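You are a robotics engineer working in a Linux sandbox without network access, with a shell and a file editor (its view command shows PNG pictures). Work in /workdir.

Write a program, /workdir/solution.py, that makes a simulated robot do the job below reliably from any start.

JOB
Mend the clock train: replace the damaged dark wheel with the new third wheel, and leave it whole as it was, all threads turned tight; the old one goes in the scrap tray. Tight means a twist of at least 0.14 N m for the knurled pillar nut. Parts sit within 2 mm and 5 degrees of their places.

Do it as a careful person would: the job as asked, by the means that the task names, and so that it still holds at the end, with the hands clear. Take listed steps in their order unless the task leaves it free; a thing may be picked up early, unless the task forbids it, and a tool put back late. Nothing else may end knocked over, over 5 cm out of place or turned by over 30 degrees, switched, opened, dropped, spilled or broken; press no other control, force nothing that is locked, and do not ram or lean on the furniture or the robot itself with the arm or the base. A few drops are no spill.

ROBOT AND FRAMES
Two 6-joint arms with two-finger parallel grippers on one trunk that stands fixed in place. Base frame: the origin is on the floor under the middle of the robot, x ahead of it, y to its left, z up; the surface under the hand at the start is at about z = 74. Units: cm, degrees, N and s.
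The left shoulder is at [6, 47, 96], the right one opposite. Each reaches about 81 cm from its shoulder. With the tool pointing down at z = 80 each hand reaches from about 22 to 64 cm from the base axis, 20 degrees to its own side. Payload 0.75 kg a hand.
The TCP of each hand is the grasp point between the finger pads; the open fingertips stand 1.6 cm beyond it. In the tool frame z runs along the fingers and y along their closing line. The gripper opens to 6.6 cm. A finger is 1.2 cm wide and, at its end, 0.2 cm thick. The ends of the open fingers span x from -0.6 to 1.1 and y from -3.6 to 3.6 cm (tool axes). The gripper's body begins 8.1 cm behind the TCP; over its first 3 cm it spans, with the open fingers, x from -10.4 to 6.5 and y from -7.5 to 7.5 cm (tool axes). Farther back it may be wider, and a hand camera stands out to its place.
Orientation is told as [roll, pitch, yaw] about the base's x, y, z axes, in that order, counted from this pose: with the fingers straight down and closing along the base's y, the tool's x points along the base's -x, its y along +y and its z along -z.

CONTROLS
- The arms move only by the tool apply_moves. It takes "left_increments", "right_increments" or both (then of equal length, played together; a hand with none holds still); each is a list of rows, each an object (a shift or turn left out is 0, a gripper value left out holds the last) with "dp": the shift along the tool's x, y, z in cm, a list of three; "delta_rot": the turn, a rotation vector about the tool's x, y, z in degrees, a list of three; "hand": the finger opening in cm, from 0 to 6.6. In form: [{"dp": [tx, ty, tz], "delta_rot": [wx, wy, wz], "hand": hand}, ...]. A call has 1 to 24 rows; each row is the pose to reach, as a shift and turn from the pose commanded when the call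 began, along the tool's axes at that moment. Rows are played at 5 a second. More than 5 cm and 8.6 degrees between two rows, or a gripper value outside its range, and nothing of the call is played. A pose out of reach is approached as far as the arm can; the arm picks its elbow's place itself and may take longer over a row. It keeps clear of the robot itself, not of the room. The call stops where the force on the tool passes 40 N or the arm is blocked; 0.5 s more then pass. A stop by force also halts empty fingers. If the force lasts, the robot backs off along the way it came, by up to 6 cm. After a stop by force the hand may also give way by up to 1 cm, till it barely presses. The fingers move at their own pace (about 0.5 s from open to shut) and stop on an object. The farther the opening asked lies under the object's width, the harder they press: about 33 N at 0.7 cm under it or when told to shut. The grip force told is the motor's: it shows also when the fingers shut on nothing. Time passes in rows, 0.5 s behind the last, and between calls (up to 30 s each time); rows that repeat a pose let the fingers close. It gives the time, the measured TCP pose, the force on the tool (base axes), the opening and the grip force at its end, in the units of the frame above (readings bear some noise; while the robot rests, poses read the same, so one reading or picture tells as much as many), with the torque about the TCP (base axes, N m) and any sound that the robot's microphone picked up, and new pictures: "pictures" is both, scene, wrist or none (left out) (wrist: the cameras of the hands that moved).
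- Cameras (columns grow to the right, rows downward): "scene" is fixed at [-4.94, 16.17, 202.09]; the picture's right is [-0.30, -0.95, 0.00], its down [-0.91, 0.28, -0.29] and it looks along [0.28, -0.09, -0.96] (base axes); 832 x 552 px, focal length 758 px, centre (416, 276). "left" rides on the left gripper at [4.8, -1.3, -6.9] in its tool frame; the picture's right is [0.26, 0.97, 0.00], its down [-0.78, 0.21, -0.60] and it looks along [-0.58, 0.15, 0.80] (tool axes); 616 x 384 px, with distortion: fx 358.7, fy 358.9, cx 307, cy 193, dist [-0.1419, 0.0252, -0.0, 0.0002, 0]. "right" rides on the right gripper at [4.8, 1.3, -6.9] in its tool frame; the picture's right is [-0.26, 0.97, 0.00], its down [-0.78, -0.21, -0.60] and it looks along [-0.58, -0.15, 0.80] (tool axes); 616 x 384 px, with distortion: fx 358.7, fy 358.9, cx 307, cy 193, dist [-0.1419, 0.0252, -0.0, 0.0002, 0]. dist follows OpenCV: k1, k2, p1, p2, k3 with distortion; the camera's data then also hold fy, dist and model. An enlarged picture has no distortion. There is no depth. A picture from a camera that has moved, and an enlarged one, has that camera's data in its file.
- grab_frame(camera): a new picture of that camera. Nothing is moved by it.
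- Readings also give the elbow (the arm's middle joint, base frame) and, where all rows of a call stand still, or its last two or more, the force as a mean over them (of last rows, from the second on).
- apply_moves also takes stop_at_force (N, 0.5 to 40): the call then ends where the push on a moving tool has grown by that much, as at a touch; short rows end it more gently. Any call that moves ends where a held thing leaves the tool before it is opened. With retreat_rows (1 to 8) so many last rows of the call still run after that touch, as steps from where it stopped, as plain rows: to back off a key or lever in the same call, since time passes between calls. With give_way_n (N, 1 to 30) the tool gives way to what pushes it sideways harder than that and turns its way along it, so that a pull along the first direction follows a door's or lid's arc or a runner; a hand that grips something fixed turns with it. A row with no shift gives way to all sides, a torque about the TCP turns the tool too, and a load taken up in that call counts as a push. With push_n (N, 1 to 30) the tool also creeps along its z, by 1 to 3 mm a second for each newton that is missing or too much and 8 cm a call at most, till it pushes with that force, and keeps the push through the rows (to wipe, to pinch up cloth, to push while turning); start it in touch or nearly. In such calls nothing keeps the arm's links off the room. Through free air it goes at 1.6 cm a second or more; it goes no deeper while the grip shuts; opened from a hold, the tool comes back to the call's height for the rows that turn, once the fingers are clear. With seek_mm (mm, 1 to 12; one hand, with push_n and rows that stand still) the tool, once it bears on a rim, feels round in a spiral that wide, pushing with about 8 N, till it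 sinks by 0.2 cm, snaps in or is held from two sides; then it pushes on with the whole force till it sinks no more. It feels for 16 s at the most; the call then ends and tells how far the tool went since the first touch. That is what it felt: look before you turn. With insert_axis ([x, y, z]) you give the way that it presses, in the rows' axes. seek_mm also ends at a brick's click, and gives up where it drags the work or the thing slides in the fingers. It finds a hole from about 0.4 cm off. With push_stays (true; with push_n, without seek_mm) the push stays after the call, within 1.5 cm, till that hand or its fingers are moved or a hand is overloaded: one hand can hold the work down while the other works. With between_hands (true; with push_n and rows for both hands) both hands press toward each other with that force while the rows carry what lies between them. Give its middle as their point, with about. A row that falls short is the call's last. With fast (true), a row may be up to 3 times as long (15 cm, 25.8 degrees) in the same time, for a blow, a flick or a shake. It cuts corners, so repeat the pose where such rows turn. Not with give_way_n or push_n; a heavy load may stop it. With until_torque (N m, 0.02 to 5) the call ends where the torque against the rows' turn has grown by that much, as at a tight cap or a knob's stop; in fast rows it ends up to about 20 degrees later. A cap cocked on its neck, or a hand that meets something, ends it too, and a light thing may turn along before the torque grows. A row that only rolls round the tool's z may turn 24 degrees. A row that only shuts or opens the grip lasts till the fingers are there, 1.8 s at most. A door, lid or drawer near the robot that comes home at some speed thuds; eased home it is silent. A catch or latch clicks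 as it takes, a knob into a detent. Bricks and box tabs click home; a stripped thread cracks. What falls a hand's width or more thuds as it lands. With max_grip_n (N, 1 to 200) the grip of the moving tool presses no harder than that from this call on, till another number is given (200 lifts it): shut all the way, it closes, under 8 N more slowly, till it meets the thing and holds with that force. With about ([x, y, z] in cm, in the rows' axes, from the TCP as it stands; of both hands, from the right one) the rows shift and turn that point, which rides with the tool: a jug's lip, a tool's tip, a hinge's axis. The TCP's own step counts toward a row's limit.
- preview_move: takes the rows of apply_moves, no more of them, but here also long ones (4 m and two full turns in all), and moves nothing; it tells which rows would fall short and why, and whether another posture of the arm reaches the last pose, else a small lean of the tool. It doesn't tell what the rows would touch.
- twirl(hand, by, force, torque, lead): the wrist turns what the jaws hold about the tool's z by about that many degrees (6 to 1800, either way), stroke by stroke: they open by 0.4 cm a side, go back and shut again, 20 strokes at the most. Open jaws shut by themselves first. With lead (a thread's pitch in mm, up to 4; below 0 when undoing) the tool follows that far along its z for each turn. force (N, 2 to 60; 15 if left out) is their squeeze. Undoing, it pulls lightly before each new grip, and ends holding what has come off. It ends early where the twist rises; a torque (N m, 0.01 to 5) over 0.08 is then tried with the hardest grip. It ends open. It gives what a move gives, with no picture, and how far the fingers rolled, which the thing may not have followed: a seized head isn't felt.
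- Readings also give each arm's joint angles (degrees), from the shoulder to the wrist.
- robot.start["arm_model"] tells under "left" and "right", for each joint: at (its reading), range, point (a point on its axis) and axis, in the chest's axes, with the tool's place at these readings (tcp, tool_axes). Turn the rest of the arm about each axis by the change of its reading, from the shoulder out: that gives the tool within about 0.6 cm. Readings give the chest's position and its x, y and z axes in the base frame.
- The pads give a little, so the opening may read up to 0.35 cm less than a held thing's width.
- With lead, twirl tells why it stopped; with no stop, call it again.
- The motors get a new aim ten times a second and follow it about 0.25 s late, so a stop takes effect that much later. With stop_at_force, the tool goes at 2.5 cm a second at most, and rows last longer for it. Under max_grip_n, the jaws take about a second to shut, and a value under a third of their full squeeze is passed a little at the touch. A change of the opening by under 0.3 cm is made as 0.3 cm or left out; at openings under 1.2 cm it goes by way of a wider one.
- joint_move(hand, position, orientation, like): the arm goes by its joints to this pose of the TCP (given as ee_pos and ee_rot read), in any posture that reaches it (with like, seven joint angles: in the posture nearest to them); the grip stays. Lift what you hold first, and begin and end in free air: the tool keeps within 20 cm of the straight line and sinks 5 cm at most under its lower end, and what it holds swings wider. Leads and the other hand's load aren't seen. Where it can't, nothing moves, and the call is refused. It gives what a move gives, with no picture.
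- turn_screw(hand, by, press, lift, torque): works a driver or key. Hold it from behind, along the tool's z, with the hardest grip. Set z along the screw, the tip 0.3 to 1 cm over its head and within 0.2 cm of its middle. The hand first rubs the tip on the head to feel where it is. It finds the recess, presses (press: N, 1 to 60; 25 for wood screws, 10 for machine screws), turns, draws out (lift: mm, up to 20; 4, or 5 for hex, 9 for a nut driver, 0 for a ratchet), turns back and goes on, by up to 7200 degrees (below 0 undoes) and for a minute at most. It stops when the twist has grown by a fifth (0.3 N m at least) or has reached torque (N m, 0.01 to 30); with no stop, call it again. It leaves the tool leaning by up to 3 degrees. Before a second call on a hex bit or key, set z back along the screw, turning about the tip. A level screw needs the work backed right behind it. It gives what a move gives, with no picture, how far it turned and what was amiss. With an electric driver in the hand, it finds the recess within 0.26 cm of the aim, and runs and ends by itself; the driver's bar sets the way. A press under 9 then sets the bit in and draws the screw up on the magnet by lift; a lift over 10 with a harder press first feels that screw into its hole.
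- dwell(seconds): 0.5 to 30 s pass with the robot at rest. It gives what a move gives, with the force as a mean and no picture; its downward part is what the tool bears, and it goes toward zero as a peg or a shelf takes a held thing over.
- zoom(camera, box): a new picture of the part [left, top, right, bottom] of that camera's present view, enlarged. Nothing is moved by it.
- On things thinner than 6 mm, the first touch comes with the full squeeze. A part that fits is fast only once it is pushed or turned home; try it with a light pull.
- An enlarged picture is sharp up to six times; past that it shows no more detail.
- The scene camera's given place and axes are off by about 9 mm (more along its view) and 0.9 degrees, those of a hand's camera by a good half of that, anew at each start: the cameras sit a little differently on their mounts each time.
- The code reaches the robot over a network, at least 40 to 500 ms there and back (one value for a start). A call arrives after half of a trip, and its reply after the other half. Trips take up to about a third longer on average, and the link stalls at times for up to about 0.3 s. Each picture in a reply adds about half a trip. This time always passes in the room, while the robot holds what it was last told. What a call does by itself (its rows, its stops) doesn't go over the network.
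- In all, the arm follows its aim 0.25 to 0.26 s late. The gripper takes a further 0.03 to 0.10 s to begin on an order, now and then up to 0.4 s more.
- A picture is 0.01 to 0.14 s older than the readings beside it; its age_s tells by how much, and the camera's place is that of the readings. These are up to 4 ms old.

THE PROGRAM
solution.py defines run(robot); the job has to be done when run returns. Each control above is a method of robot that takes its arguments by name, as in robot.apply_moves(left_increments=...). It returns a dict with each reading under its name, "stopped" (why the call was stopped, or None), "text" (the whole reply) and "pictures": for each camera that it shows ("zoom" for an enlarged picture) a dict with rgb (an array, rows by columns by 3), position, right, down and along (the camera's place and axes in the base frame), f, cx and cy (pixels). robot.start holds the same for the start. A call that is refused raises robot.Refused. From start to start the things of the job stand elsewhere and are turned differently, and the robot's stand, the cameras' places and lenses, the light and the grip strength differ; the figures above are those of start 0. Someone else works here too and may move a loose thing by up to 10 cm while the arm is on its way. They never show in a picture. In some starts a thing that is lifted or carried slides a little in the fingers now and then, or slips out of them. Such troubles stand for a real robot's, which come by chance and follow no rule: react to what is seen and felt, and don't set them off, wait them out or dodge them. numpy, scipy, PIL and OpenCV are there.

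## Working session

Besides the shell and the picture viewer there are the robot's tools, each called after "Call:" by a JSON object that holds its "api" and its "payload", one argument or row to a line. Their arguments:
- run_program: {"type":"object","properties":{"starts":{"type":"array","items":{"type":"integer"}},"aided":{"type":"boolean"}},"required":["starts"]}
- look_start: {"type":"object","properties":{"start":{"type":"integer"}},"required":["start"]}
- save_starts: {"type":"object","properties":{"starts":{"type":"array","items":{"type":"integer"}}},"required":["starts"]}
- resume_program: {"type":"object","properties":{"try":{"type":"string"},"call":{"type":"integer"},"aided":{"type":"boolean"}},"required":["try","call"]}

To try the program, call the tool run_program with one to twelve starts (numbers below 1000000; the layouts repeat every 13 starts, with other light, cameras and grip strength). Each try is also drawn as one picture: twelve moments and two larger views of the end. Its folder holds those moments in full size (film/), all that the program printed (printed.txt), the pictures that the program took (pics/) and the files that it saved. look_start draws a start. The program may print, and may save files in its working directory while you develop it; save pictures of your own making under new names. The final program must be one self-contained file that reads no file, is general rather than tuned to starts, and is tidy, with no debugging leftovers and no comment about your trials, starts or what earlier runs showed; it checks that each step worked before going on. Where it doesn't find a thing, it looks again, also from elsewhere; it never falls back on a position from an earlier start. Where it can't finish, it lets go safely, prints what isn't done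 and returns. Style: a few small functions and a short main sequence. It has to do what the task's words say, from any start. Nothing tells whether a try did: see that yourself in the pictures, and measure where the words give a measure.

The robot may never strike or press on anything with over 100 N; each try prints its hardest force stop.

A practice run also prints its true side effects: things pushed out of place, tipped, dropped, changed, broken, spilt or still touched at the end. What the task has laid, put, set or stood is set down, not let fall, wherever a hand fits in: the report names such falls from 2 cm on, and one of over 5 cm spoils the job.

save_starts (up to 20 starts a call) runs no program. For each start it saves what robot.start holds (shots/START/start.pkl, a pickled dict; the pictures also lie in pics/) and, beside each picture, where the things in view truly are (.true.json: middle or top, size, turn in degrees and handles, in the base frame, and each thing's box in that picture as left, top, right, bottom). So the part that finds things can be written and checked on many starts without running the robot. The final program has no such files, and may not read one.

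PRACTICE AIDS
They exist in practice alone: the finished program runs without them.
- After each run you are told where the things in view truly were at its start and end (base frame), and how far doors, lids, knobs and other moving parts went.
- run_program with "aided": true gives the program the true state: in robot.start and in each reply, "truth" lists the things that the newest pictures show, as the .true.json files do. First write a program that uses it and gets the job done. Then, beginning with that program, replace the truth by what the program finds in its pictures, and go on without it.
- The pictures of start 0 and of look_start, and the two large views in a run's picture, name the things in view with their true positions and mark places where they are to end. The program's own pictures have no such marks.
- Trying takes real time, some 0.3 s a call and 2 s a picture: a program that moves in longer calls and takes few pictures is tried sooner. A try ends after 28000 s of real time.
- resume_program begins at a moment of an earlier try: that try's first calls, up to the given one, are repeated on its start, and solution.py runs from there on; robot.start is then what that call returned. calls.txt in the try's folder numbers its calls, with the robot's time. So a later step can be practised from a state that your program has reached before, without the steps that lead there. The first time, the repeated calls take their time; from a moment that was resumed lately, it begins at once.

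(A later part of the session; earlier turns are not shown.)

```bash
cd /workdir; cat src/20_vision.py src/30_shapes.py
```

```text
# ---------------------------------------------------------------- pictures and outline fitting

class View:
    """A picture without distortion, its camera's pose, and a mask of the pixels that count."""

    def __init__(self, picture, gains=1):
        self.rgb = (picture['rgb'] * gains).astype(np.float32)
        self.valid = np.ones(self.rgb.shape[:2], np.uint8)
        self.f = float(picture['f'])
        self.centre = np.array([picture['cx'], picture['cy']]) - .5
        axes = np.c_[picture['right'], picture['down'], picture['along']]
        self.pose = frame(Rotation.from_matrix(axes).as_matrix(), picture['position'])
        self.contrasts = {}
        if 'dist' in picture:
            self.straighten(picture)

    def straighten(self, picture):
        lens = np.array([[self.f, 0, self.centre[0]], [0, picture['fy'], self.centre[1]], [0, 0, 1]])
        margin = np.array([40, 24])
        self.centre = self.centre + margin
        plain = np.array([[self.f, 0, self.centre[0]], [0, self.f, self.centre[1]], [0, 0, 1]])
        size = tuple(int(n) for n in self.rgb.shape[1::-1] + 2 * margin)
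        maps = cv2.initUndistortRectifyMap(lens, np.array(picture['dist'], float), None, plain, size, cv2.CV_32FC1)
        self.rgb = cv2.remap(self.rgb, *maps, cv2.INTER_CUBIC, borderMode=cv2.BORDER_REPLICATE).clip(0, 255)
        self.valid = cv2.remap(self.valid, *maps, cv2.INTER_NEAREST)

    def balance(self):
        """Gives the cutting mat, the greenest thing on the table, its usual tint; tells the colour gains for that."""
        pixels = self.project(lattice((22, -30, TABLE), (62, 30, TABLE), .7))
        colours = sample(cv2.blur(self.rgb, (3, 3)), pixels)[sample(self.valid, pixels) > 0] + 1
        warmth = colours[:, 0] / colours[:, 1] + (colours[:, 1] < 35)
        mat = np.median(colours[warmth < 1.13 * np.percentile(warmth, 5)], 0)
        gains = np.clip(np.array([.79, 1, .86]) * mat[1] / mat, .75, 1.25)
        self.rgb *= gains
        return gains

    def pixels(self, points):
        """Where points given in the camera's frame appear."""
        return points[..., :2] / np.maximum(points[..., 2:], .5) * self.f + self.centre

    def ray(self, pixel):
        return self.pose[:3, :3] @ np.r_[(np.asarray(pixel) - self.centre) / self.f, 1]

    def project(self, points):
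        """Where points of the room appear."""
        return self.pixels(carry(inverse(self.pose), points))

    def without(self, *shapes):
        """The same view, less what shapes in the room cover."""
        view = copy.copy(self)
        view.valid, view.contrasts = self.valid.copy(), {}
        for _, corners in (solid for shape in shapes for solid in shape.solids):
            if carry(inverse(self.pose), corners)[:, 2].max() > 1:
                paint(view.valid, self.project(corners), 2, 0)
        return view

    def share(self, points, material):
        """How much the visible ones of some points in the room look like a material, on average."""
        pixels = self.project(points)
        seen = sample(self.valid, pixels)
        return np.sum(likeness(sample(self.rgb, pixels), material) * seen) / max(seen.sum(), 1)

    def colour(self, points):
        """The usual colour at some points in the room."""
        return np.median(sample(self.rgb, self.project(points)), 0)

    def gleam(self, points):
        """How far some points in the room stand out in blue, as a steel arbor does from brass and mat: -1 to 1."""
        scale = self.f / np.linalg.norm(np.reshape(points, (-1, 3))[0] - self.pose[:3, 3])
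        fine, coarse = (cv2.GaussianBlur(self.rgb[..., 2], (0, 0), size * scale) for size in (.1, .5))
        return sample(np.tanh((fine - coarse) / 40) * self.valid, self.project(points))

    def contrast(self, material, step):
        """For eight directions, how far the material ends at each pixel of the picture thinned by step."""
        if (material, step) not in self.contrasts:
            like = cv2.blur(likeness(self.rgb, material).astype(np.float32), (step, step))[::step, ::step]
            both = np.dstack([like, self.valid[::step, ::step]])
            sides = np.array([cv2.warpAffine(both, np.c_[np.eye(2), 1.3 * heading(45 * k)[:2]], like.shape[::-1])
                              for k in range(8)])
            inner, outer = sides, np.roll(sides, 4, 0)
            self.contrasts[material, step] = (inner[..., 0] - outer[..., 0]) * inner[..., 1] * outer[..., 1]
        return self.contrasts[material, step]


def sample(image, pixels):
    """The image's values at an array of pixel places; 0 outside it."""
    flat = pixels.reshape(-1, 2).astype(np.float32)
    grid = np.resize(flat, (len(flat) // 1000 + 1, 1000, 2))
    values = cv2.remap(image, grid, None, cv2.INTER_LINEAR)
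    return values.reshape(-1, *image.shape[2:])[:len(flat)].reshape(pixels.shape[:-1] + image.shape[2:])


def likeness(rgb, material):
    """How much each colour looks like the material, from 0 to 1. A material may also be a colour's three numbers."""
    if material.startswith('no '):
        return 1 - likeness(rgb, material[3:])
    if material[0].isdigit():
        return ramp(np.linalg.norm(np.log((rgb + 20) / (np.array(material.split(), float) + 20)), axis=-1), .5, .12)
    red, green, blue = np.moveaxis(np.log(rgb + 4), -1, 0)
    warm, yellow, light = red - green - .03, green - blue - .04, rgb.max(-1)
    tint = np.hypot(warm, yellow)
    if material == 'mat':
        return ramp(warm, -.06, -.16)
    if material == 'wood':
        return ramp(warm, -.1, .05)
    if material == 'red':
        return ramp(warm, .45, .65) * ramp(yellow, .45, .3)
    if material == 'brass':
        glare = ramp(light, 195, 225) * ramp(warm, .17, .1) * ramp(yellow, .13, .22)
        return np.maximum(ramp(yellow, .36, .55) * ramp(light, 35, 60), glare)
    if material == 'bright':
        return np.maximum(likeness(rgb, 'brass'), ramp(rgb[..., :2].min(-1), 200, 230))
    if material == 'dark':
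        return ramp(warm, -.02, .08) * ramp(warm, .65, .45) * ramp(light, 150, 110)
    if material == 'paper':
        return ramp(tint, .3, .16) * ramp(light, 120, 150)
    if material == 'steel':
        return ramp(tint, .3, .16) * ramp(warm, -.17, -.09) * ramp(light, 55, 95)
    if material == 'arbor':
        return ramp(warm, -.19, -.09) * ramp(warm, .6, .4) * ramp(yellow, .26, .14) * ramp(light, 40, 60)
    return ramp(tint, .22, .12) * ramp(light, 125, 85)


class Shape:
    """Convex solids, each a material and its corners. A solid hides those before it in the list.

    One with the material None only hides.
    """

    def __init__(self, solids):
        self.solids = solids
        self.points = np.vstack([corners for _, corners in solids])
        self.ends = np.cumsum([0] + [len(corners) for _, corners in solids])

    def __add__(self, other):
        return Shape(self.solids + other.solids)

    def moved(self, pose):
        return Shape([(material, carry(pose, corners)) for material, corners in self.solids])


def paint(mask, pixels, margin, value):
    hull = cv2.convexHull(pixels.clip(-5000, 5000).round().astype(np.int32))
    cv2.fillConvexPoly(mask, hull, value)
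    if margin:
        cv2.polylines(mask, [hull], True, value, 2 * margin)


class Outline:
    """Probes along the visible outline of a shape whose corners appear at the given pixels."""

    def __init__(self, valid, shape, pixels, spacing=4):
        free = valid.copy()
        rows, self.materials = [np.zeros((0, 4))], [material for material, _ in shape.solids]
        for index in reversed(range(len(shape.solids))):
            own = pixels[shape.ends[index]:shape.ends[index + 1]]
            if self.materials[index]:
                rows.append(self.probes(own, shape.ends[index], index, free, spacing))
            paint(free, own, int(spacing > 3) * 2, 0)
        rows = np.vstack(rows)
        self.first, self.second, self.solid = rows[:, :3].astype(int).T
        self.share = rows[:, 3:]
        along = pixels[self.second] - pixels[self.first]
        self.along = along / np.linalg.norm(along, axis=1, keepdims=True)
        self.normal = self.along[:, ::-1] * [1, -1]

    @staticmethod
    def probes(own, offset, index, free, spacing):
        first = cv2.convexHull(own.astype(np.float32), returnPoints=False)[:, 0]
        second = np.roll(first, -1)
        run = np.r_[0, np.cumsum(np.linalg.norm(own[second] - own[first], axis=1))]
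        steps = np.linspace(0, run[-1], int(np.clip(run[-1] / spacing, 16, 1500)), endpoint=False)
        side = np.searchsorted(run, steps, 'right').clip(1, len(first)) - 1
        share = (steps - run[side]) / np.maximum(np.diff(run)[side], 1e-9)
        at = own[first[side]] + share[:, None] * (own[second[side]] - own[first[side]])
        rows = np.c_[first[side] + offset, second[side] + offset, np.full(len(side), index), share]
        return rows[sample(free, at) > 0]

    def at(self, pixels):
        return pixels[self.first] * (1 - self.share) + pixels[self.second] * self.share

    def likeness(self, colours):
        """For colours in rows, one row a probe: their likeness to that probe's material."""
        result = np.zeros(colours.shape[:-1])
        for index in np.unique(self.solid):
            result[self.solid == index] = likeness(colours[self.solid == index], self.materials[index])
        return result


def find_edges(view, outline, pixels, reach):
    """For each probe, the best edge within reach along its normal, and how sure it is.

    Colours are averaged along the edge in favour of the material, so that a row of teeth reads as its tips.
    """
    at = outline.at(pixels)
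    steps = np.arange(-reach - 3, reach + 4)
    line = at[:, None] + steps[:, None] * outline.normal[:, None]
    strip = sample(view.rgb, line[:, :, None] + np.arange(-4.5, 5, 1.5)[:, None] * outline.along[:, None, None])
    weights = (outline.likeness(strip) ** 2 + .03) * [.2, .3, .6, 1, .6, .3, .2]
    colours = np.sum(strip * weights[..., None], 2) / weights.sum(2)[..., None]
    like = outline.likeness(colours)
    slope = np.linalg.norm(colours[:, 2:] - colours[:, :-2], axis=2) / (colours[:, 1:-1].max(2) + 60)
    inner, outer = np.maximum(like[:, :-6], like[:, 1:-5]), np.minimum(like[:, 6:], like[:, 5:-1])
    peak = (slope[:, 2:-2] >= slope[:, 1:-3]) & (slope[:, 2:-2] >= slope[:, 3:-1])
    score = np.minimum(slope[:, 2:-2], .4) * peak * (inner - outer).clip(0) * sample(view.valid, line[:, 6:])
    best = np.argmax(score * (1 - .5 * (steps[3:-3] / reach) ** 2), 1)
    row = np.arange(len(at))
    before, here, after = (slope[row, best + k] for k in (1, 2, 3))
    fine = ((before - after) / np.minimum(2 * (before + after - 2 * here), -1e-6)).clip(-.5, .5)
    return at + (best - reach + fine)[:, None] * outline.normal, ramp(score[row, best], .01, .08)


class Fit:
    """Fits parameters to outlines. Each term is (view, shape, its corners in the camera's frame by parameters).

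    spread is how far each parameter may lie from 0. After the fit, support is the share of the outline
    that lies on edges, count their number and doubt the parameters' covariance.
    """

    def __init__(self, terms, spread, start=None, reaches=(10, 6, 3, 3)):
        self.terms, self.spread = terms, np.asarray(spread, float)
        self.x = np.zeros(len(spread)) if start is None else np.array(start, float)
        for reach in reaches:
            self.matches = [self.match(term, reach) for term in terms]
            self.solve(max(.7, reach / 5))
        sure = np.concatenate([sure for _, _, sure in self.matches])
        self.count = float(np.sum(sure * (np.abs(self.misses(self.x)) < 1.5)))
        self.support = self.count / max(len(sure), 1)
        self.merit = self.count * self.support

    def match(self, term, reach):
        view, shape, corners = term
        pixels = view.pixels(corners(self.x))
        outline = Outline(cv2.erode(view.valid, np.ones((5, 5), np.uint8), borderValue=0), shape, pixels)
        return (outline, *find_edges(view, outline, pixels, reach))

    def misses(self, x):
        return np.concatenate([np.sum((outline.at(view.pixels(corners(x))) - edges) * outline.normal, 1)
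                               for (view, _, corners), (outline, edges, _) in zip(self.terms, self.matches)])

    def solve(self, tolerance):
        sure = np.concatenate([sure for _, _, sure in self.matches])
        prior, misses = np.diag(self.spread ** -2), self.misses(self.x)
        slopes = np.array([(self.misses(self.x + step) - misses) / 1e-4 for step in np.eye(len(self.x)) * 1e-4]).T
        for _ in range(6):
            weighted = slopes.T * (.15 * sure / (1 + (misses / tolerance) ** 2) / tolerance ** 2)
            self.doubt = np.linalg.inv(weighted @ slopes + prior)
            self.x = self.x - self.doubt @ (weighted @ misses + prior @ self.x)
            misses = self.misses(self.x)


def best_slide(view, shape, pixels, reach, step):
    """The slide across the picture that lays a shape's outline best on its materials' borders, and its score."""
    outline = Outline(np.ones_like(view.valid), shape, pixels, spacing=2 * step)
    span = int(reach / step)
    score = np.zeros((2 * span + 1, 2 * span + 1), np.float32)
    ways = np.round(bearing(outline.normal.T) / 45).astype(int) % 8
    for (x, y), way, solid in zip((outline.at(pixels) / step).round().astype(int) - span, ways, outline.solid):
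        contrast = view.contrast(outline.materials[solid], step)[way]
        patch = contrast[max(y, 0):y + 2 * span + 1, max(x, 0):x + 2 * span + 1]
        score[max(-y, 0):, max(-x, 0):][:len(patch), :patch.shape[1]] += patch
    score = cv2.GaussianBlur(score, (3, 3), .7) / (len(ways) + 10)
    return (np.array(np.unravel_index(score.argmax(), score.shape)[::-1]) - span) * step, score.max()


def as_seen(shape_from, pose, eye):
    """A thing's shape as it looks from a point. shape_from takes that point and the way up, in the thing's frame."""
    return shape_from(carry(inverse(pose), eye), pose[2, :3])


def slide_along_table(view, shape_from, pose, reach):
    """Slides a thing by up to reach cm to where the view shows it best: its score, and its pose there."""
    shape = as_seen(shape_from, pose, view.pose[:3, 3]).moved(pose)
    middle = shape.points.mean(0)
    scale = view.f / max(carry(inverse(view.pose), middle)[2], 5)
    slide, score = best_slide(view, shape, view.project(shape.points), reach * scale, int(.17 * scale + .5) or 1)
    ray = view.ray(view.project(middle) + slide)
    return score, shifted(pose, view.pose[:3, 3] + ray * (middle[2] - view.pose[2, 3]) / ray[2] - middle)


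def refine(view, shape_from, pose, pivot, spread, reaches=(8, 5, 3, 3)):
    """Fits a thing's pose, which may change by spread along and about the axes of the pose pivot."""
    shape = as_seen(shape_from, pose, view.pose[:3, 3])
    before, after = inverse(view.pose) @ pivot, inverse(pivot) @ pose
    points = carry(after, shape.points)
    fit = Fit([(view, shape, lambda x: carry(before @ nudged(np.eye(4), x), points))], spread, reaches=reaches)
    fit.pose = pivot @ nudged(np.eye(4), fit.x) @ after
    return fit


def between_pads(view, shape_from, pose, tool, tilts):
    """The pose of a held thing, which may have slid and tilted between the pads, or None.

    With brass behind it, little of its outline shows, and that only tells of a large slide.
    """
    pads = tool @ frame(position=FINGERTIP - UP * .4)
    starts = [shifted(swung(pose, pads[:3, 3], pads[:3, 1] * tilt), pads[:3, 0] * slide)
              for tilt in tilts for slide in (0, -.5, .5)]
    fits = [refine(view, shape_from, start, pads, [.3, .05, .3, 1.2, 8, 1.2], (14, 9, 5, 3, 3)) for start in starts]
    fit = max(fits, key=lambda each: each.merit)
    telling = fit.support > .5 or np.linalg.norm((fit.pose - pose)[:3, 3]) > .5
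    return fit.pose if fit.merit > 15 and telling else None


def candidates(view, shape_from, guesses, reach):
    """The guessed poses, each slid to its best place, the likeliest first."""
    slid = [slide_along_table(view, shape_from, pose, reach) for pose in guesses]
    return [pose for _, pose in sorted(slid, key=lambda each: -each[0])]


def locate(view, shape_from, guesses, reach, spread):
    """The best fit of a thing within reach of a guessed pose. The guesses are listed rest by rest, the usual first."""
    middle = shape_from(UP * 50, UP).points.mean(0)
    fits = [(refine(view, shape_from, pose, frame(position=carry(pose, middle)), spread, (12, 8, 5, 3, 3)), rank)
            for rank, poses in enumerate(guesses)
            for pose in candidates(view, shape_from, poses, reach)[:2 if rank else 4]]
    return max(fits, key=lambda each: each[0].merit * (.75 if each[1] else 1))[0]


# ---------------------------------------------------------------- what the things look like
# The movement's frame: x along the train from the barrel to the escape wheel, z up from the table top.
# A loose part's frame has its origin in the middle of its underside (a wheel's: at its lower pivot's end).

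TABLE = 74.0
PLATE_TOP, WHEEL_SEAT, BRIDGE_SEAT, NUT_SEAT, STUD_TOP = 2.2, 1.6, 7.6, 8.0, 8.95
PILLARS = (-8.7, 8.7)
ARBORS = {'barrel': -4.2, 'centre': -.476, 'third': 2.747, 'escape': 5.58}
DISCS = {'barrel': (3.1, .7, 2.5), 'centre': (2.6, 2.8, 3.05), 'third': (2.2, 3.5, 3.75), 'escape': (1.65, 4.2, 4.45)}
TEETH, OPENINGS = .24, {'centre': 2.3, 'third': 1.93, 'escape': 1.42}
CORNERS = [(a, b) for a in (-1, 1) for b in (-1, 1)]
FINGERTIP, FULL_GAP = np.array([.25, 0, 1.6]), 6.6


def circle(radius, z, x=0., y=0., sides=24):
    around = np.linspace(0, 2 * np.pi, sides, endpoint=False)
    return np.c_[x + radius * np.cos(around), y + radius * np.sin(around), np.full(sides, z)]


def cylinder(radius, low, high, x=0., y=0., sides=24):
    return np.vstack([circle(radius, z, x, y, sides) for z in (low, high)])


def slab(half_x, half_y, rounding, low, high):
    return np.vstack([cylinder(rounding, low, high, a * (half_x - rounding), b * (half_y - rounding))
                      for a, b in CORNERS])


def lattice(low, high, spacing=1.3):
    """Points that fill a box."""
    axes = [np.linspace(a, b, int(np.ceil((b - a) / spacing)) + 1) for a, b in zip(low, high)]
    return np.stack(np.meshgrid(*axes), -1).reshape(-1, 3)


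GRIPPER_BODY = np.vstack([
    lattice((-3.5, -7.5, -12), (3.5, 7.5, -8), 2), lattice((-10.4, -2.6, -14), (-4, 2.6, -9.7), 2),
    lattice((3.5, -2.8, -8.5), (6.5, 2.8, -6)), lattice((-4, -4, -24), (6, 4, -14), 4)])


@functools.cache
def finger_points(gap):
    """Points on both fingers, in the tool's frame."""
    points = []
    for z in np.r_[1.6:-2:-.4, -2:-8:-1]:
        low, high, thick = (np.interp(z, [-4.5, -1.4, 1.6], values)
                            for values in ([-2.3, -1.07, -.25], [2.2, 1.42, .75], [3, 1.33, .15]))
        points += [(x, side * (gap / 2 + y), z) for x in np.linspace(low, high, 5)
                   for y in (0, thick / 2, thick) for side in (-1, 1)]
    return np.array(points)


def fingers_shape(gap):
    """The last 3 cm of both fingers, in the tool's frame; what lies behind only hides."""
    solids = []
    for side in (-1, 1):
        tip = [(x, y, 1.6) for x in (-.25, .75) for y in (0, .15)]
        rear = [(-1.07, .17, -1.4), (1.3, .17, -1.4), (-1.07, 1.33, -1.4), (1.42, 1.33, -1.4)]
        root = [(x, y, z) for x in (-1.3, 1.6) for y in (0, 1.7) for z in (-1.1, -2.5)]
        root += [(x, y, -4.5) for x in (-2.3, 2.2) for y in (0, 3)]
        for material, corners in (('black', tip + rear), (None, root)):
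            solids.append((material, (np.array(corners) + [0, gap / 2, 0]) * [1, side, 1]))
    return Shape(solids)


def jewels_shape(*_):
    return Shape([('steel', circle(.38, .4, x)) for x in ARBORS.values()])


def bridge_shape():
    return Shape([('bright', slab(9.7, 1, .99, 0, .4))]) + jewels_shape()


def nut_shape(eye, up):
    """Only what faces up counts, since the rest mirrors the table."""
    collar, knurl = cylinder(.65, 0, .3), cylinder(1.08, .3, 1.4, sides=48)
    if abs(up[2]) > .5:
        face, inner, hole = (1.4, 1.2, 1.4) if up[2] > 0 else (.3, .5, 0)
        top = [('steel', np.vstack([circle(1.02, face, sides=48), circle(1.05, inner, sides=48)]))]
        body = [(None, collar)] + top if up[2] > 0 else top + [(None, collar)]
        return Shape(body + [('no steel', circle(.325, hole))])
    face = circle(1.05, 1.4 if eye[2] > .85 else .3, sides=48)
    return Shape([('steel', knurl), ('no steel', face), (None, face[face[:, :2] @ eye[:2] < 0] * [1.1, 1.1, 1])])


def wheel_shape(name, material, eye):
    """A wheel as seen from a point: the nearer solids come last."""
    radius, low, high = DISCS[name]
    lower = [('arbor', cylinder(.15, 0, .6)), ('arbor', cylinder(.3, .6, low - .9)),
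             ('arbor', cylinder(.47, low - .9, low - .2))]
    upper = [(None, cylinder(.5, high, high + .25)), ('arbor', cylinder(.3, high + .25, 6)),
             ('arbor', cylinder(.15, 6, 6.4))]
    disc, toward = [(material, cylinder(radius + TEETH, low, high, sides=48))], unit(eye - UP * low)
    if abs(toward[2]) > .35:
        opening = circle(OPENINGS[name], low, sides=48)
        opening[opening[:, :2] @ toward[:2] * toward[2] > 0, 2] = high
        disc.append(('no ' + material, opening))
    return Shape(lower + disc + upper if toward[2] > 0 else upper[::-1] + disc + lower[::-1])


def movement_shape(fitted):
    """The movement with those of its wheels, its bridge and its nuts (named by their x) that are fitted."""
    solids = [('wood', slab(11.2, 5.48, .15, 0, 1))]
    solids += [('steel', circle(.36, 1.15, a * 10.4, b * 4.7)) for a, b in CORNERS]
    solids += [('brass', slab(10, 4.2, 1, 1.8, PLATE_TOP))]
    solids += [('steel', circle(.36, PLATE_TOP, a * 8.6, b * 3)) for a, b in CORNERS]
    wheels = [name for name in ARBORS if name in fitted | {'barrel'}]
    solids += [('no brass', circle(.17, PLATE_TOP, ARBORS[name])) for name in ARBORS if name not in wheels]
    for name in wheels:
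        radius, low, high = DISCS[name]
        solids += [(None, cylinder(radius + TEETH, WHEEL_SEAT + low, WHEEL_SEAT + high, ARBORS[name])),
                   (None, cylinder(.35, PLATE_TOP, 8.2, ARBORS[name]))]
    solids += [(None, cylinder(.7, PLATE_TOP, BRIDGE_SEAT, x)) for x in PILLARS]
    if 'bridge' in fitted:
        solids += bridge_shape().moved(frame(position=UP * BRIDGE_SEAT)).solids
    for x in PILLARS:
        stud = np.vstack([cylinder(.3, NUT_SEAT, STUD_TOP - .1, x), circle(.22, STUD_TOP, x)])
        solids += [(None, cylinder(1.15, NUT_SEAT, 9.4, x)) if x in fitted else ('steel', stud)]
    return Shape(solids)
```

```bash
cd /workdir; cat dev/t_common.py dev/t11.py dev/t18.py dev/bset.py dev/env.py dev/sum.py
```

```text
import pickle, time
np.set_printoptions(precision=2, suppress=True, linewidth=200)
class Count:
    def __init__(s, robot, n=0): s.__dict__.update(r=robot, n=n, start=robot.start, Refused=robot.Refused, last=robot.start, truth={})
    def __getattr__(s, k):
        f = getattr(s.r, k)
        def g(**kw):
            s.n += 1; r = f(**kw)
            if 'time' in r: s.last = r
            if 'pictures' in r and r['pictures']: s.truth = r.get('truth', [])
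            x = [l for l in r['text'].split('\n') if not l.startswith(('left', 'right', 'chest', 'time'))]
            if 'first touch: ' in r['text']: s.went = eval(r['text'].split('first touch: ')[1].split(']')[0] + ']')
            if x and k not in ('grab_frame', 'zoom'): print('   >>', ' | '.join(x).replace('; the commanded pose is now the measured one', '')[:200])
            return r
        return g
class Pk(pickle.Pickler):
    def persistent_id(s, o):
        if isinstance(o, Count): return 'robot'
        if isinstance(o, (Fit, View)): return 'none'
        if isinstance(o, type) and o.__name__ in globals() and globals()[o.__name__] is o and o.__module__ == Hand.__module__: return 'cls:' + o.__name__
def checkpoint(robot, name, obj):
    with open(name + '.ck', 'wb') as f: Pk(f).dump((robot.n, obj))
    print('CHECKPOINT', name, 'call', robot.n, 't', robot.last['time'])
def restore(robot, path):
    class U(pickle.Unpickler):
        def persistent_load(s, i): return robot if i == 'robot' else None if i == 'none' else globals()[i[4:]]
    robot.n, obj = U(open('/workdir/runs/' + path + '.ck', 'rb')).load()
    for o in [obj] + obj.hands: o.__dict__.setdefault('gains', np.ones(3))
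    return obj
KEEP = [0]
def keep(tag, view, **k):
    KEEP[0] += 1
    pickle.dump(dict(tag=tag, rgb=view.rgb.clip(0, 255).astype(np.uint8), valid=view.valid, f=view.f, centre=view.centre, vpose=view.pose, **k), open('k%03d_%s.pkl' % (KEEP[0], tag), 'wb'))
    return KEEP[0]
def tr(robot, *names): return [(*t['centre'], t['yaw'], t['tilt']) for t in robot.truth if any(n in t['name'] for n in names) and 'centre' in t]
def trp(h, part):
    T = tr(h.robot, *short(part)); c = part.middle(h.pose @ h.hold); W = h.robot.W if 'W' in h.robot.__dict__ else None
    if not T or W is None: return ''
    t = min(T, key=lambda t: np.linalg.norm(carry(W, t[:3]) - c)); return 'err(tool) %s tilt %s' % (h.pose[:3, :3].T @ (carry(W, t[:3]) - c), t[4])
def short(p): return {'new': ['third'], 'damaged': ['damaged'], 'escape': ['escape'], 'train': ['bridge'], 'centre': ['centre']}.get(p.name.split()[0], ['nut'])
def wrapm(owner, name):
    def deco(w):
        f = getattr(owner, name) if not isinstance(owner, dict) else owner[name]
        def g(*a, **k): return w(f, *a, **k)
        if isinstance(owner, dict): owner[name] = g
        else: setattr(owner, name, g)
    return deco
FITS = []
Hand.torque = property(lambda h: np.array(h.reply[h.side + '_ft_torque']))
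@wrapm(Fit, '__init__')
def _(f, s, *a, **k): f(s, *a, **k); FITS.append(s); del FITS[:-8]
@wrapm(Hand, 'sight')
def _(f, h, view, shape):
    FITS.clear(); before = h.pose; ok = f(h, view, shape); fit = max(FITS, key=lambda e: e.merit)
    n = keep('look', view, side=h.side, pose=h.pose, mount=h.mount, gap=h.gap, hold=h.hold, part=h.part and h.part.name, solids=shape.solids, truth=h.robot.truth)
    print('  sight k%d' % n, h.side[0], 't', h.robot.last['time'], ok, difference(h.pose, before), 'sup %.2f n %d' % (fit.support, fit.count), 'sd', np.sqrt(np.diag(fit.doubt))[:3]); return ok
@wrapm(Hand, 'find_mount')
def _(f, h, views):
    FITS.clear(); before = h.mount; ok = f(h, views); print('  mount', h.side, ok, difference(h.mount, before), 'sup %.2f' % max(e.support for e in FITS)); return ok
@wrapm(Hand, 'gauge')
def _(f, h, view, *a):
    FITS.clear(); before = h.hold; f(h, view, *a); ok = h.hold is not before; fit = max(FITS, key=lambda e: e.merit) if FITS else None; P = h.pose @ h.hold
    print('  gauge', ok, difference(h.hold, before), 'at', h.hold[:3, 3], 'sup %.2f n %d' % (fit.support, fit.count) if fit else '', 'tilt %.1f' % angle(P[:3, 2], UP), trp(h, h.part)); return ok
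LOCATED = [None]
@wrapm(globals(), 'locate')
def _(f, *a): LOCATED[0] = f(*a); return LOCATED[0]
@wrapm(Workshop, 'spot')
def _(f, w, view, thing, place, *a):
    FITS.clear(); t = time.process_time(); pose = f(w, view, thing, place, *a); fit = LOCATED[0]
    n = keep('spot', view, name=thing.name, place=place, fitpose=fit.pose, others=[s.solids for s in w.others(thing)], truth=w.robot.truth)
    print('  spot k%d' % n, thing.name, pose is not None, thing.middle(fit.pose), 'az %.0f tilt %.0f' % (bearing(fit.pose[:3, 2 if 'wheel' in thing.name else 0]), angle(fit.pose[:3, 2], UP)), 'sup %.2f n %d cpu %.1f' % (fit.support, fit.count, time.process_time() - t)); return pose
def state(h, tag, G=None, P=FINGERTIP):
    print(tag, 't', h.robot.last['time'], carry(h.pose, P) - (0 if G is None else carry(G, P)), 'gap', h.gap, h.squeeze, 'F', h.force, 'T', h.torque)
@wrapm(globals(), 'peck')
def _(f, w, h, seat):
    r = f(w, h, seat); v = h.picture(); n = keep('peck', v, side=h.side, pose=h.pose, mount=h.mount, gap=h.gap, hold=h.hold, part=h.part.name, seat=seat, truth=h.robot.truth)
    print(' PECK k%d' % n, 'aim', carry(inverse(h.part.seat), seat[:3, 3]), 'is', carry(inverse(h.part.seat), (h.pose @ h.hold)[:3, 3]), 'rise %.2f' % r, trp(h, h.part)); return r
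@wrapm(Hand, 'settle')
def _(f, h, goal, point=FINGERTIP, *a, **k):
    t = h.robot.last['time']; r = f(h, goal, point, *a, **k); print('  settle', r, carry(h.pose, point) - carry(goal, point), difference(h.pose, goal)[3:], 'dt %.1f' % (h.robot.last['time'] - t)); return r
@wrapm(Wrench, 'stroke')
def _(f, s, *a, **k):
    h = s.hand; off = s.offset()
    try: return f(s, *a, **k)
    finally: print('   stroke t', h.robot.last['time'], 'undone %.2f J3 %.0f' % (s.nut.undone, h.joints[2]), off, s.offset(), 'F', h.force, 'Tz', h.torque[2], h.gap, h.squeeze, getattr(h, 'felt', ''))
@wrapm(Wrench, 'comes_off')
def _(f, s):
    b = s.hand.pose; log = []; line = s.hand.line
    def spy(*a, **k): line(*a, **k); log.append('%.2f/%.0fN' % (carry(s.hand.pose - b, FINGERTIP)[2], s.hand.force[2]))
    s.hand.line = spy
    try: r = f(s)
    finally: del s.hand.line
    print('   pull', r, log); return r
@wrapm(Wrench, 'start_over')
def _(f, s): print('   START OVER', s.offset(), s.hand.gap); f(s)
@wrapm(Wrench, 'tighten')
def _(f, s, twist):
    near = lambda: (s.hand.picture(), min(tr(s.hand.robot, 'nut') or [(0, 0)], key=lambda t: np.linalg.norm(t[:2] - s.nut.seat[:2, 3])))[1]
    b = near(); r = f(s, twist); print('   tighten', r, '%.2f' % twist, 'T', s.hand.torque, 'axial %.2f' % (s.hand.torque @ -s.hand.pose[:3, 2]), b, near()); return r
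@wrapm(globals(), 'persist')
def _(f, w, step, part):
    print('==', step.__name__, part.name, 't', w.robot.last['time'], time.strftime('%H:%M')); f(w, step, part); checkpoint(w.robot, '%s%d' % (step.__name__, w.parts.index(part)), w)
@wrapm(globals(), 'fetch')
def _(f, w, part):
    h = w.busy if w.busy and w.busy.part is part else f(w, part); checkpoint(w.robot, 'held%d' % w.parts.index(part), w); return h
main = run
def go_on(robot, path, steps):
    w = restore(robot, path)
    for step, i in steps: persist(w, step, w.parts[i])
    w.park()
FITS_ALL = [(fit, i) for i in (5, 3, 2, 1, 0)]
@wrapm(Hand, 'feel')
def _(f, h, point, place):
    b = h.pose; m = (place - carry(b, point)) @ b[:3, 1]; f(h, point, place); h.felt = '%.2f>%.2f' % (m, (place - carry(h.pose, point)) @ b[:3, 1])
@wrapm(Hand, 'play')
def _(f, h, aims, *a, **k):
    if 'seek_mm' not in k: return f(h, aims, *a, **k)
    out = unit((h.part.seat[:3, 3] - h.chain.shoulder) * [1, 1, 0]); B = np.array([out, np.cross(UP, out), UP])
    where = lambda: B @ (h.pose @ h.hold - h.part.seat)[:3, 3]
    print(' SEEK from', where(), 'F', h.force, 'lag', (h.aim - h.joints)[:3]); t = h.robot.last['time']; h.robot.went = None
    r = f(h, aims, *a, **k); h.robot.grab_frame(camera=h.side)
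    print('   touch', where() - B @ h.robot.went if h.robot.went else None, 'end', where(), 'dt %.1f' % (h.robot.last['time'] - t), 'stopped', not r, 'F', h.force, trp(h, h.part)); return r
@wrapm(Hand, 'stay')
def _(f, h):
    p, t = h.pose, h.robot.last['time']; f(h); print('   stay', difference(h.pose, p)[:3], 'dt %.1f' % (h.robot.last['time'] - t), 'F', h.force)

@wrapm(Wheel, 'standing_pose')
def _(f, s, view):
    p = f(s, view)
    if s.key == 'centre' and len(view) == 1: print('  train k%d' % keep('train', view[0], seat=s.seat, fitted=[q.name for q in SHOP[0].parts if q.fitted], truth=SHOP[0].robot.truth, W=SHOP[0].robot.__dict__.get('W')))
    print('  stands', s.name, '%.1f' % angle(p[0][:3, 2], UP), '%.2f' % p[1]); return p
@wrapm(globals(), 'straighten')
def _(f, w, wheel):
    tl = lambda: [(t['name'][:3], t['tilt']) for t in w.robot.truth if 'wheel' in t['name'] and t.get('tilt')]
    print(' STRAIGHTEN', wheel.name, '%.1f' % angle(wheel.pose[:3, 2], UP), tl(), 't', w.robot.last['time']); f(w, wheel); print('   done t', w.robot.last['time'])
@wrapm(Wheel, 'lodged_pose')
def _(f, s, views, room):
    ns = [keep('lodge', v, name=s.name, seat=s.seat, truth=SHOP[0].robot.truth) for v in views]; p = f(s, views, room)
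    print(' LODGED', ns, s.name, (s.middle(p[0]), 'tilt %.0f score %.2f' % (angle(p[0][:3, 2], UP), p[1])), [(carry(SHOP[0].robot.W, t[:3]), t[4]) for t in tr(SHOP[0].robot, *short(s))]); return p
SHOP = [None]
@wrapm(Workshop, 'search_movement')
def _(f, w, wheel): SHOP[0] = w; return f(w, wheel)
@wrapm(globals(), 'drag')
def _(f, w, part, h, touch, way):
    b = part.middle(part.pose); print(' DRAG', part.name, h.side, b, way); f(w, part, h, touch, way); print('   dragged', part.middle(part.pose) - b)
@wrapm(globals(), 'let_go')
def _(f, w, h, part, pose, *gaps):
    f(w, h, part, pose, *gaps)
    if isinstance(part, Wheel) and pose is part.seat:
        v = h.picture(); print('  left k%d' % keep('left', v, side=h.side, pose=h.pose, mount=h.mount, gap=h.gap, name=part.name, seat=part.seat, truth=h.robot.truth), [(t['name'][:3], t['tilt']) for t in w.robot.truth if 'wheel' in t['name'] and t.get('tilt')])
def logged(test):
    def run(robot):
        import traceback, sys
        with open('log.txt', 'w', buffering=1) as f, contextlib.redirect_stdout(f):
            try: test(Count(robot))
            except Exception: traceback.print_exc(file=f); print('CRASH')
        print(*[l[:150] for l in open('log.txt') if l.startswith(('CRASH', 'Stopped', 'Trying', 'LOST'))])
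    return run
@wrapm(globals(), 'list_parts')
def _(f, w):
    SHOP[0] = w
    b = [t for t in w.robot.start.get('truth', []) if t['name'] == 'train bridge']
    if b: w.robot.W = w.movement.pose @ inverse(spun(b[0]['yaw'], (*b[0]['centre'][:2], 74)))
    return f(w)
@wrapm(globals(), 'resting_pose')
def _(f, w, h, part, grasp, holds, spare):
    t = time.process_time(); p = f(w, h, part, grasp, holds, spare)
    print('  rest', h.side[0], 'spare', spare, None if p is None else part.middle(p), '' if p is None else 'tool tilt %.0f slack %.1f' % (angle((p @ grasp)[:3, 2], -UP), h.chain.slack(p @ grasp)), 'cpu %.1f' % (time.process_time() - t)); return p
PLAYS = []
@wrapm(Hand, 'play')
def _(f, h, aims, *a, **k):
    import sys
    names = []; fr = sys._getframe()
    while fr:
        if fr.f_code.co_name not in ('g', '_', 'play', 'follow'): names.append(fr.f_code.co_name)
        fr = fr.f_back
    rec = dict(side=h.side, t=h.robot.last['time'], aim0=h.aim, q0=h.joints, aims=np.array(aims), lag=h.lag.copy(), p0=h.pose, F0=h.force, part=h.part and h.part.name, gap=a[0] if a else k.get('gap'), opts=list(k), who=names[:3], hold=h.hold)
    try: return f(h, aims, *a, **k)
    finally:
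        rec.update(aim1=h.aim, q1=h.joints, p1=h.pose, F1=h.force, T1=h.torque, stopped=h.reply.get('stopped'), t1=h.robot.last['time'])
        with open('plays.pkl', 'ab') as out: pickle.dump(rec, out)
run = logged(main)
def test(robot):
    w = Workshop(robot); w.survey(); list_parts(w); part = w.parts[5]
    T = lambda: [(np.round(carry(robot.W, t[:3]), 1), t[3], t[4]) for t in tr(robot, 'third') if t[2] < 79 and abs(t[4]) > 15]
    for k in range(3):
        t = time.process_time(); move = drag_move(w, part)
        print('MOVE', move and (move[0].side, 'tilt %.0f' % angle(move[1][:3, 2], -UP), move[2]), part.middle(part.pose), T(), 'cpu %.1f' % (time.process_time() - t))
        if not move: break
        drag(w, part, *move)
        print('AFTER', part.middle(part.pose), T())
    w.park()
@wrapm(Hand, 'grip')
def _(f, h, gap):
    f(h, gap); state(h, ' grip')
    if gap == 0: keep('pinch', h.picture())
@wrapm(globals(), 'sink')
def _(f, h, goal, *a):
    keep('carry', h.picture()); r = f(h, goal, *a); state(h, ' sunk %s' % r, goal); return r
run = logged(test)
exec(open('/workdir/dev/env.py').read())
def cases():
    for f in sorted(glob.glob('/workdir/runs/0[3-9]*/k*_spot.pkl')):
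        k=pickle.load(open(f,'rb'))
        T=[t for t in k.get('truth',[]) if t['name']=='train bridge']
        if k['name']=='train bridge' and T: yield f[14:-9],k,T[0]
if __name__=='__main__':
    out=[]
    for n,k,t in cases():
        out.append((n,k,t))
    print(len(out)); pickle.dump(out,open('/tmp/bset.pkl','wb'))
import sys,pickle,json,glob,time
sys.path.insert(0,'/workdir/dev')
import build
exec(compile(build.src,'sol','exec'))
from mont import mont
from plot import plot
np.set_printoptions(precision=2,suppress=True,linewidth=200)
def draw(fit,k=0,z=1,crop=0):
    view,shape,corners=fit.terms[k]; o,e,s=fit.matches[k]
    im=cv2.resize(view.rgb.astype(np.uint8),None,fx=z,fy=z,interpolation=cv2.INTER_CUBIC); at=o.at(view.pixels(corners(fit.x)))
    m=np.abs(np.sum((at-e)*o.normal,1))
    for p,ss,mm in zip(at,s,m):
        cv2.circle(im,tuple(np.round(((p+.5)*z-.5)*8).astype(int).tolist()),10,(0,255,0) if ss>.5 and mm<1.5 else (255,0,0) if ss>.5 else (0,80,255),-1,cv2.LINE_AA,3)
    if crop and len(at): im=cv2.getRectSubPix(im,(crop,crop),tuple(((at.min(0)+at.max(0))/2*z).tolist()))
    return im
def wire(view,shape,z=1,im=None):
    if im is None: im=cv2.resize(view.rgb.astype(np.uint8),None,fx=z,fy=z,interpolation=cv2.INTER_CUBIC)
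    for m,c in shape.solids:
        h=cv2.convexHull((((view.project(c)+.5)*z-.5).clip(-5000,5000)*8).astype(np.int32)); cv2.polylines(im,[h],True,(0,255,255),1,cv2.LINE_AA,3)
    return im
def rpose(r,h): return frame(Rotation.from_euler('xyz',r[h+'_ee_rot'],degrees=True).as_matrix()@TOOL_DOWN,r[h+'_ee_pos'])
def kview(k,fingers=True):
    v=View.__new__(View); v.rgb=k['rgb'].astype(np.float32); v.valid=k['valid']; v.f=k['f']; v.centre=k['centre']; v.contrasts={}
    v.pose=k['pose']@k['mount'] if 'mount' in k else k['vpose']
    return v.without(fingers_shape(k['gap']).moved(k['pose'])) if fingers and 'mount' in k else v
def shot(s):
    st=pickle.load(open(f'/workdir/shots/{s}/start.pkl','rb')); T=json.load(open(f'/workdir/shots/{s}/pics/000_scene.true.json'))['things']
    b=[t for t in T if t['name']=='train bridge'][0]; return st,T,spun(b['yaw'],b['centre'][:2]+[74])
def K(run,n): return pickle.load(open(glob.glob(f'/workdir/runs/{run}/k{n:03d}_*.pkl')[0],'rb'))
def kv(k):
    v=View.__new__(View); v.rgb=k['rgb'].astype(np.float32); v.valid=k['valid']; v.f=k['f']; v.centre=k['centre']; v.contrasts={}; v.pose=k['vpose']; return v
def savepng(ims,name,cols=2,size=None):
    size=size or ims[0].shape[1::-1]; ims=[cv2.resize(np.asarray(i).astype(np.uint8),size,interpolation=cv2.INTER_AREA) for i in ims]
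    while len(ims)%cols: ims.append(np.zeros_like(ims[0]))
    cv2.imwrite('/tmp/'+name+'.png',np.vstack([np.hstack(ims[i:i+cols]) for i in range(0,len(ims),cols)])[...,::-1])
def loadck(path):
    class U(pickle.Unpickler):
        def persistent_load(s, i): return None if i in('robot','none') else globals()[i[4:]]
    return U(open('/workdir/runs/' + path + '.ck', 'rb')).load()[1]
def plays(d):
    out=[]
    with open(f'/workdir/runs/{d}/plays.pkl','rb') as f:
        try:
            while 1: out.append(pickle.load(f))
        except EOFError: return out
"""Short summary of a batch: python3 dev/sum.py RUN"""
import sys,glob,re
for d in sorted(glob.glob(f'/workdir/runs/{int(sys.argv[1]):03d}_start*')):
    out=[]; L=open(d+'/log.txt').read().split('\n')
    for l in L:
        if l.startswith('== '): w=l.split(); out.append(f'\n  [{w[1][:4]} {w[2]} {float(w[-2]):.0f} {w[-1]}]' if w[2]=='first' and 'take' in w[1] or w[2]=='new' else f'[{w[1][:4]} {w[2]} {float(w[-2]):.0f}]')
        elif 'PECK' in l: out.append('p'+re.search(r'rise (\S+)',l)[1])
        elif l.startswith('   touch'): out.append('seek'+re.sub(r'\s+',' ',l.split('end ')[1].split(' stopped')[0]))
        elif 'gauge False' in l: out.append('g!')
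        elif 'sight' in l and 'False' in l: out.append('s!')
        elif 'spot' in l and 'False' in l: out.append('o!')
        elif 'tighten' in l: out.append('T' if 'True' in l else 'T!')
        elif l.startswith('   pull'): out.append('off' if 'True' in l else 'held')
        elif l.startswith(' STRAIGHTEN'): out.append('STR:'+l.split()[1][:3]+l.split()[3])
        elif l.startswith(' DRAG'): out.append('DRAG:'+l.split()[1][:3])
        elif l.startswith(' LODGED'): out.append('LODGED'+('-' if 'None' in l else '+'))
        elif 'heard' in l: out.append('<'+l.split('heard: ')[1].split('|')[0].strip()+'>')
        elif l.startswith(('Trying','Stopped','CRASH')): out.append('**'+l[:110]+'**')
    print(d.split('/')[-1],*out)
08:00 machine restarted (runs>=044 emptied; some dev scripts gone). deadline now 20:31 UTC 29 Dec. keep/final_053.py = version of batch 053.
batch 053 (unaided 200-211): 9/12; fails 205 (new wheel left tilted at 43,-6 though 'fitted'; escape out of reach), 208 (2nd nut at 20.5,-10.8), 211 (dark wheel slipped -> floor)
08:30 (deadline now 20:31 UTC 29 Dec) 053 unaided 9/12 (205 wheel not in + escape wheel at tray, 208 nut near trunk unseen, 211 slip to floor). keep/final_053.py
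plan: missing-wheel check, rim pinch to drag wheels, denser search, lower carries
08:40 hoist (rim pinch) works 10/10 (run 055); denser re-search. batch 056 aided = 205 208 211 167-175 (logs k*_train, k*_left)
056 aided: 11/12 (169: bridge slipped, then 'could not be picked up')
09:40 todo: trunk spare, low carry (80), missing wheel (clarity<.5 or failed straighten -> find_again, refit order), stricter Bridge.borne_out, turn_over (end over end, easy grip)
```

```bash
cd /workdir; ls runs | sed 's/_start.*//' | uniq -c | tail -22 | tr '\n' ' '; echo; grep -c STRAIGHTEN runs/*/log.txt | grep -v ':0' | head -20; grep -h "stands" runs/056*/log.txt | awk '{print $2, $(NF-1), $NF}' | sort -k3 -n | head -8;  grep -h "stands" runs/056*/log.txt | awk '{print $2, $(NF-1), $NF}' | sort -k2 -n | tail -5; grep -h stands runs/056*/log.txt | wc -l; python3 dev/sum.py 56 | cut -c1-420
```

```text
      1 034       1 035       1 036       1 037       1 038      12 039       4 040       4 041      12 042      12 043      12 044      12 045      12 046       1 048       1 049       1 050      12 051      12 052      12 053       1 054       4 055      12 056 
escape 0.5 0.89
escape 0.5 0.90
escape 1.1 0.91
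centre 0.5 0.92
escape 0.5 0.92
escape 0.5 0.92
escape 1.1 0.92
centre 0.5 0.93
new 1.1 0.95
new 1.1 0.95
new 1.1 0.95
new 1.1 0.96
new 1.1 0.96
137
056_start167 o! o! 
  [take first 25 08:31] off s! s! s! [take second 126] off [take train 233] [take escape 262] s! [scra damaged 301] 
  [fit new 342 08:38] o! o! o! s! g! p0.76 g! p0.07 [fit escape 408] s! g! p0.17 [fit train 449] p0.11 [fit second 493] seek[-0.01 -0.01 0.54] dt 18.4 held T [fit first 622] s! seek[0.05 0.01 0.39] dt 12.4 held T
056_start168 
  [take first 26 08:31] off s! s! s! [take second 128] off s! s! s! [take train 232] [take escape 263] [scra damaged 306] 
  [fit new 350 08:38] s! o! s! o! o! s! o! o! DRAG:new g! p0.22 [fit escape 483] s! g! p0.67 g! p0.03 [fit train 581] p0.01 [fit second 624] s! s! seek[-0.1 -0.03 0.57] dt 18.7 held T [fit first 766] s! s! seek[-0.01 -0. 0.45] dt 18.5 held T
056_start169 
  [take first 24 08:32] off s! s! s! [take second 122] off s! s! s! [take train 225] [take escape 256] s! s! s! [scra damaged 298] s! s! s! 
  [fit new 340 08:38] g! p0.85 g! p-0.02 [fit escape 414] s! g! g! p0.11 [fit train 486] o! DRAG:tra s! o! s! o! o! DRAG:tra <thud> **Trying again: the train bridge slipped out of the fingers.** o! o! o! o! o! o! o! o! o! o! o! o! o! o! o! o! o! o! o! o! o! **Trying again: the train bridge could not be picked up.** o! o! o! o! o! o! o! o! o! o! o! o! o! o! o! o! o! o! o! o! o! **Trying again: the train bridge could n
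056_start170 
  [take first 27 08:32] off [take second 125] off [take train 228] [take escape 261] s! s! s! s! [scra damaged 306] 
  [fit new 350 08:39] g! p0.21 [fit escape 390] s! s! s! s! p0.02 [fit train 440] p-0.09 [fit second 487] seek[-0.03 -0.01 0.54] dt 18.6 held T [fit first 617] seek[-0.06 -0.01 0.43] dt 18.5 held T
056_start171 
  [take first 27 08:32] s! off [take second 228] off [take train 323] o! [take escape 350] s! s! s! [scra damaged 392] g! 
  [fit new 438 08:40] s! g! p0.17 [fit escape 523] s! s! g! p0.64 g! p0.03 [fit train 582] p-0.01 [fit second 626] s! seek[ 0.11 -0.06 0.3 ] dt 18.7 held T! T [fit first 774] s! seek[ 0.09 -0.05 0.36] dt 15.1 held T! T
056_start172 
  [take first 25 08:32] s! off [take second 224] off [take train 321] [take escape 348] s! s! s! [scra damaged 384] 
  [fit new 426 08:41] s! s! g! p0.15 [fit escape 468] s! s! p0.04 [fit train 507] p0.70 p0.05 [fit second 562] seek[-0.02 0.04 0.61] dt 10.6 held T [fit first 678] seek[ 0.03 -0. 0.43] dt 18.7 held T
056_start173 s! 
  [take first 30 08:32] off [take second 126] off [take train 233] [take escape 263] s! s! s! [scra damaged 312] s! s! s! 
  [fit new 361 08:39] s! g! p0.65 g! p0.44 g! p0.05 [fit escape 419] s! s! g! p0.09 [fit train 460] p0.06 [fit second 502] seek[-0.11 -0.04 0.56] dt 9.0 held T [fit first 627] seek[-0.1 -0.01 0.52] dt 18.3 held T
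056_start174 
  [take first 26 08:31] off [take second 132] off s! [take train 233] [take escape 258] s! s! s! [scra damaged 300] 
  [fit new 344 08:38] s! s! g! p0.22 [fit escape 384] s! s! s! g! p0.03 [fit train 429] DRAG:tra p0.05 [fit second 535] seek[-0.01 0.02 0.33] dt 18.6 held T [fit first 668] seek[0.09 0.01 0.36] dt 18.5 held T! T
056_start175 
  [take first 29 08:32] off [take second 136] off [take train 249] [take escape 283] s! s! s! [scra damaged 329] 
  [fit new 375 08:39] g! p0.20 [fit escape 424] s! s! s! g! p-0.03 [fit train 475] p0.09 [fit second 520] seek[-0.04 -0.01 0.48] dt 18.9 held T [fit first 661] seek[-0. -0.05 0.28] dt 19.0 held T
056_start205 
  [take first 30 08:32] s! held off g! [take second 383] off s! s! [take train 493] [take escape 524] s! s! s! [scra damaged 572] 
  [fit new 623 08:44] g! p0.18 [fit escape 746] DRAG:esc **Trying again: the escape wheel slipped out of the fingers.** s! s! **Trying again: the escape wheel slipped out of the fingers.** s! o! s! o! s! s! s! s! g! p-0.01 [fit train 989] p0.20 [fit second 1042] s! s! seek[-0.02 0.01 0.58] dt 7.9 held T [fit first 1174] **Trying again: the first pillar nut slipped out of the fingers.** s! seek[-0.01 -0.04 0.33] dt 19
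056_start208 
  [take first 27 08:31] off s! s! s! [take second 128] off [take train 233] [take escape 264] s! s! s! s! [scra damaged 307] s! s! s! o! 
  [fit new 352 08:39] g! p0.67 g! p0.11 [fit escape 431] s! s! g! s! g! p0.05 [fit train 515] p0.07 [fit second 564] seek[-0.03 -0.06 0.48] dt 11.2 held T [fit first 694] s! s! seek[-0.01 -0. 0.45] dt 18.7 held T
056_start211 
  [take first 29 08:32] s! off [take second 224] off [take train 330] [take escape 362] s! s! s! [scra damaged 408] 
  [fit new 458 08:42] o! s! s! **Trying again: the new wheel slipped out of the fingers.** g! p0.15 [fit escape 669] s! s! g! p-0.00 [fit train 719] p0.08 [fit second 773] s! seek[-0.04 -0.04 0.63] dt 9.9 held T [fit first 908] seek[-0.02 0.02 0.54] dt 19.0 held T
```

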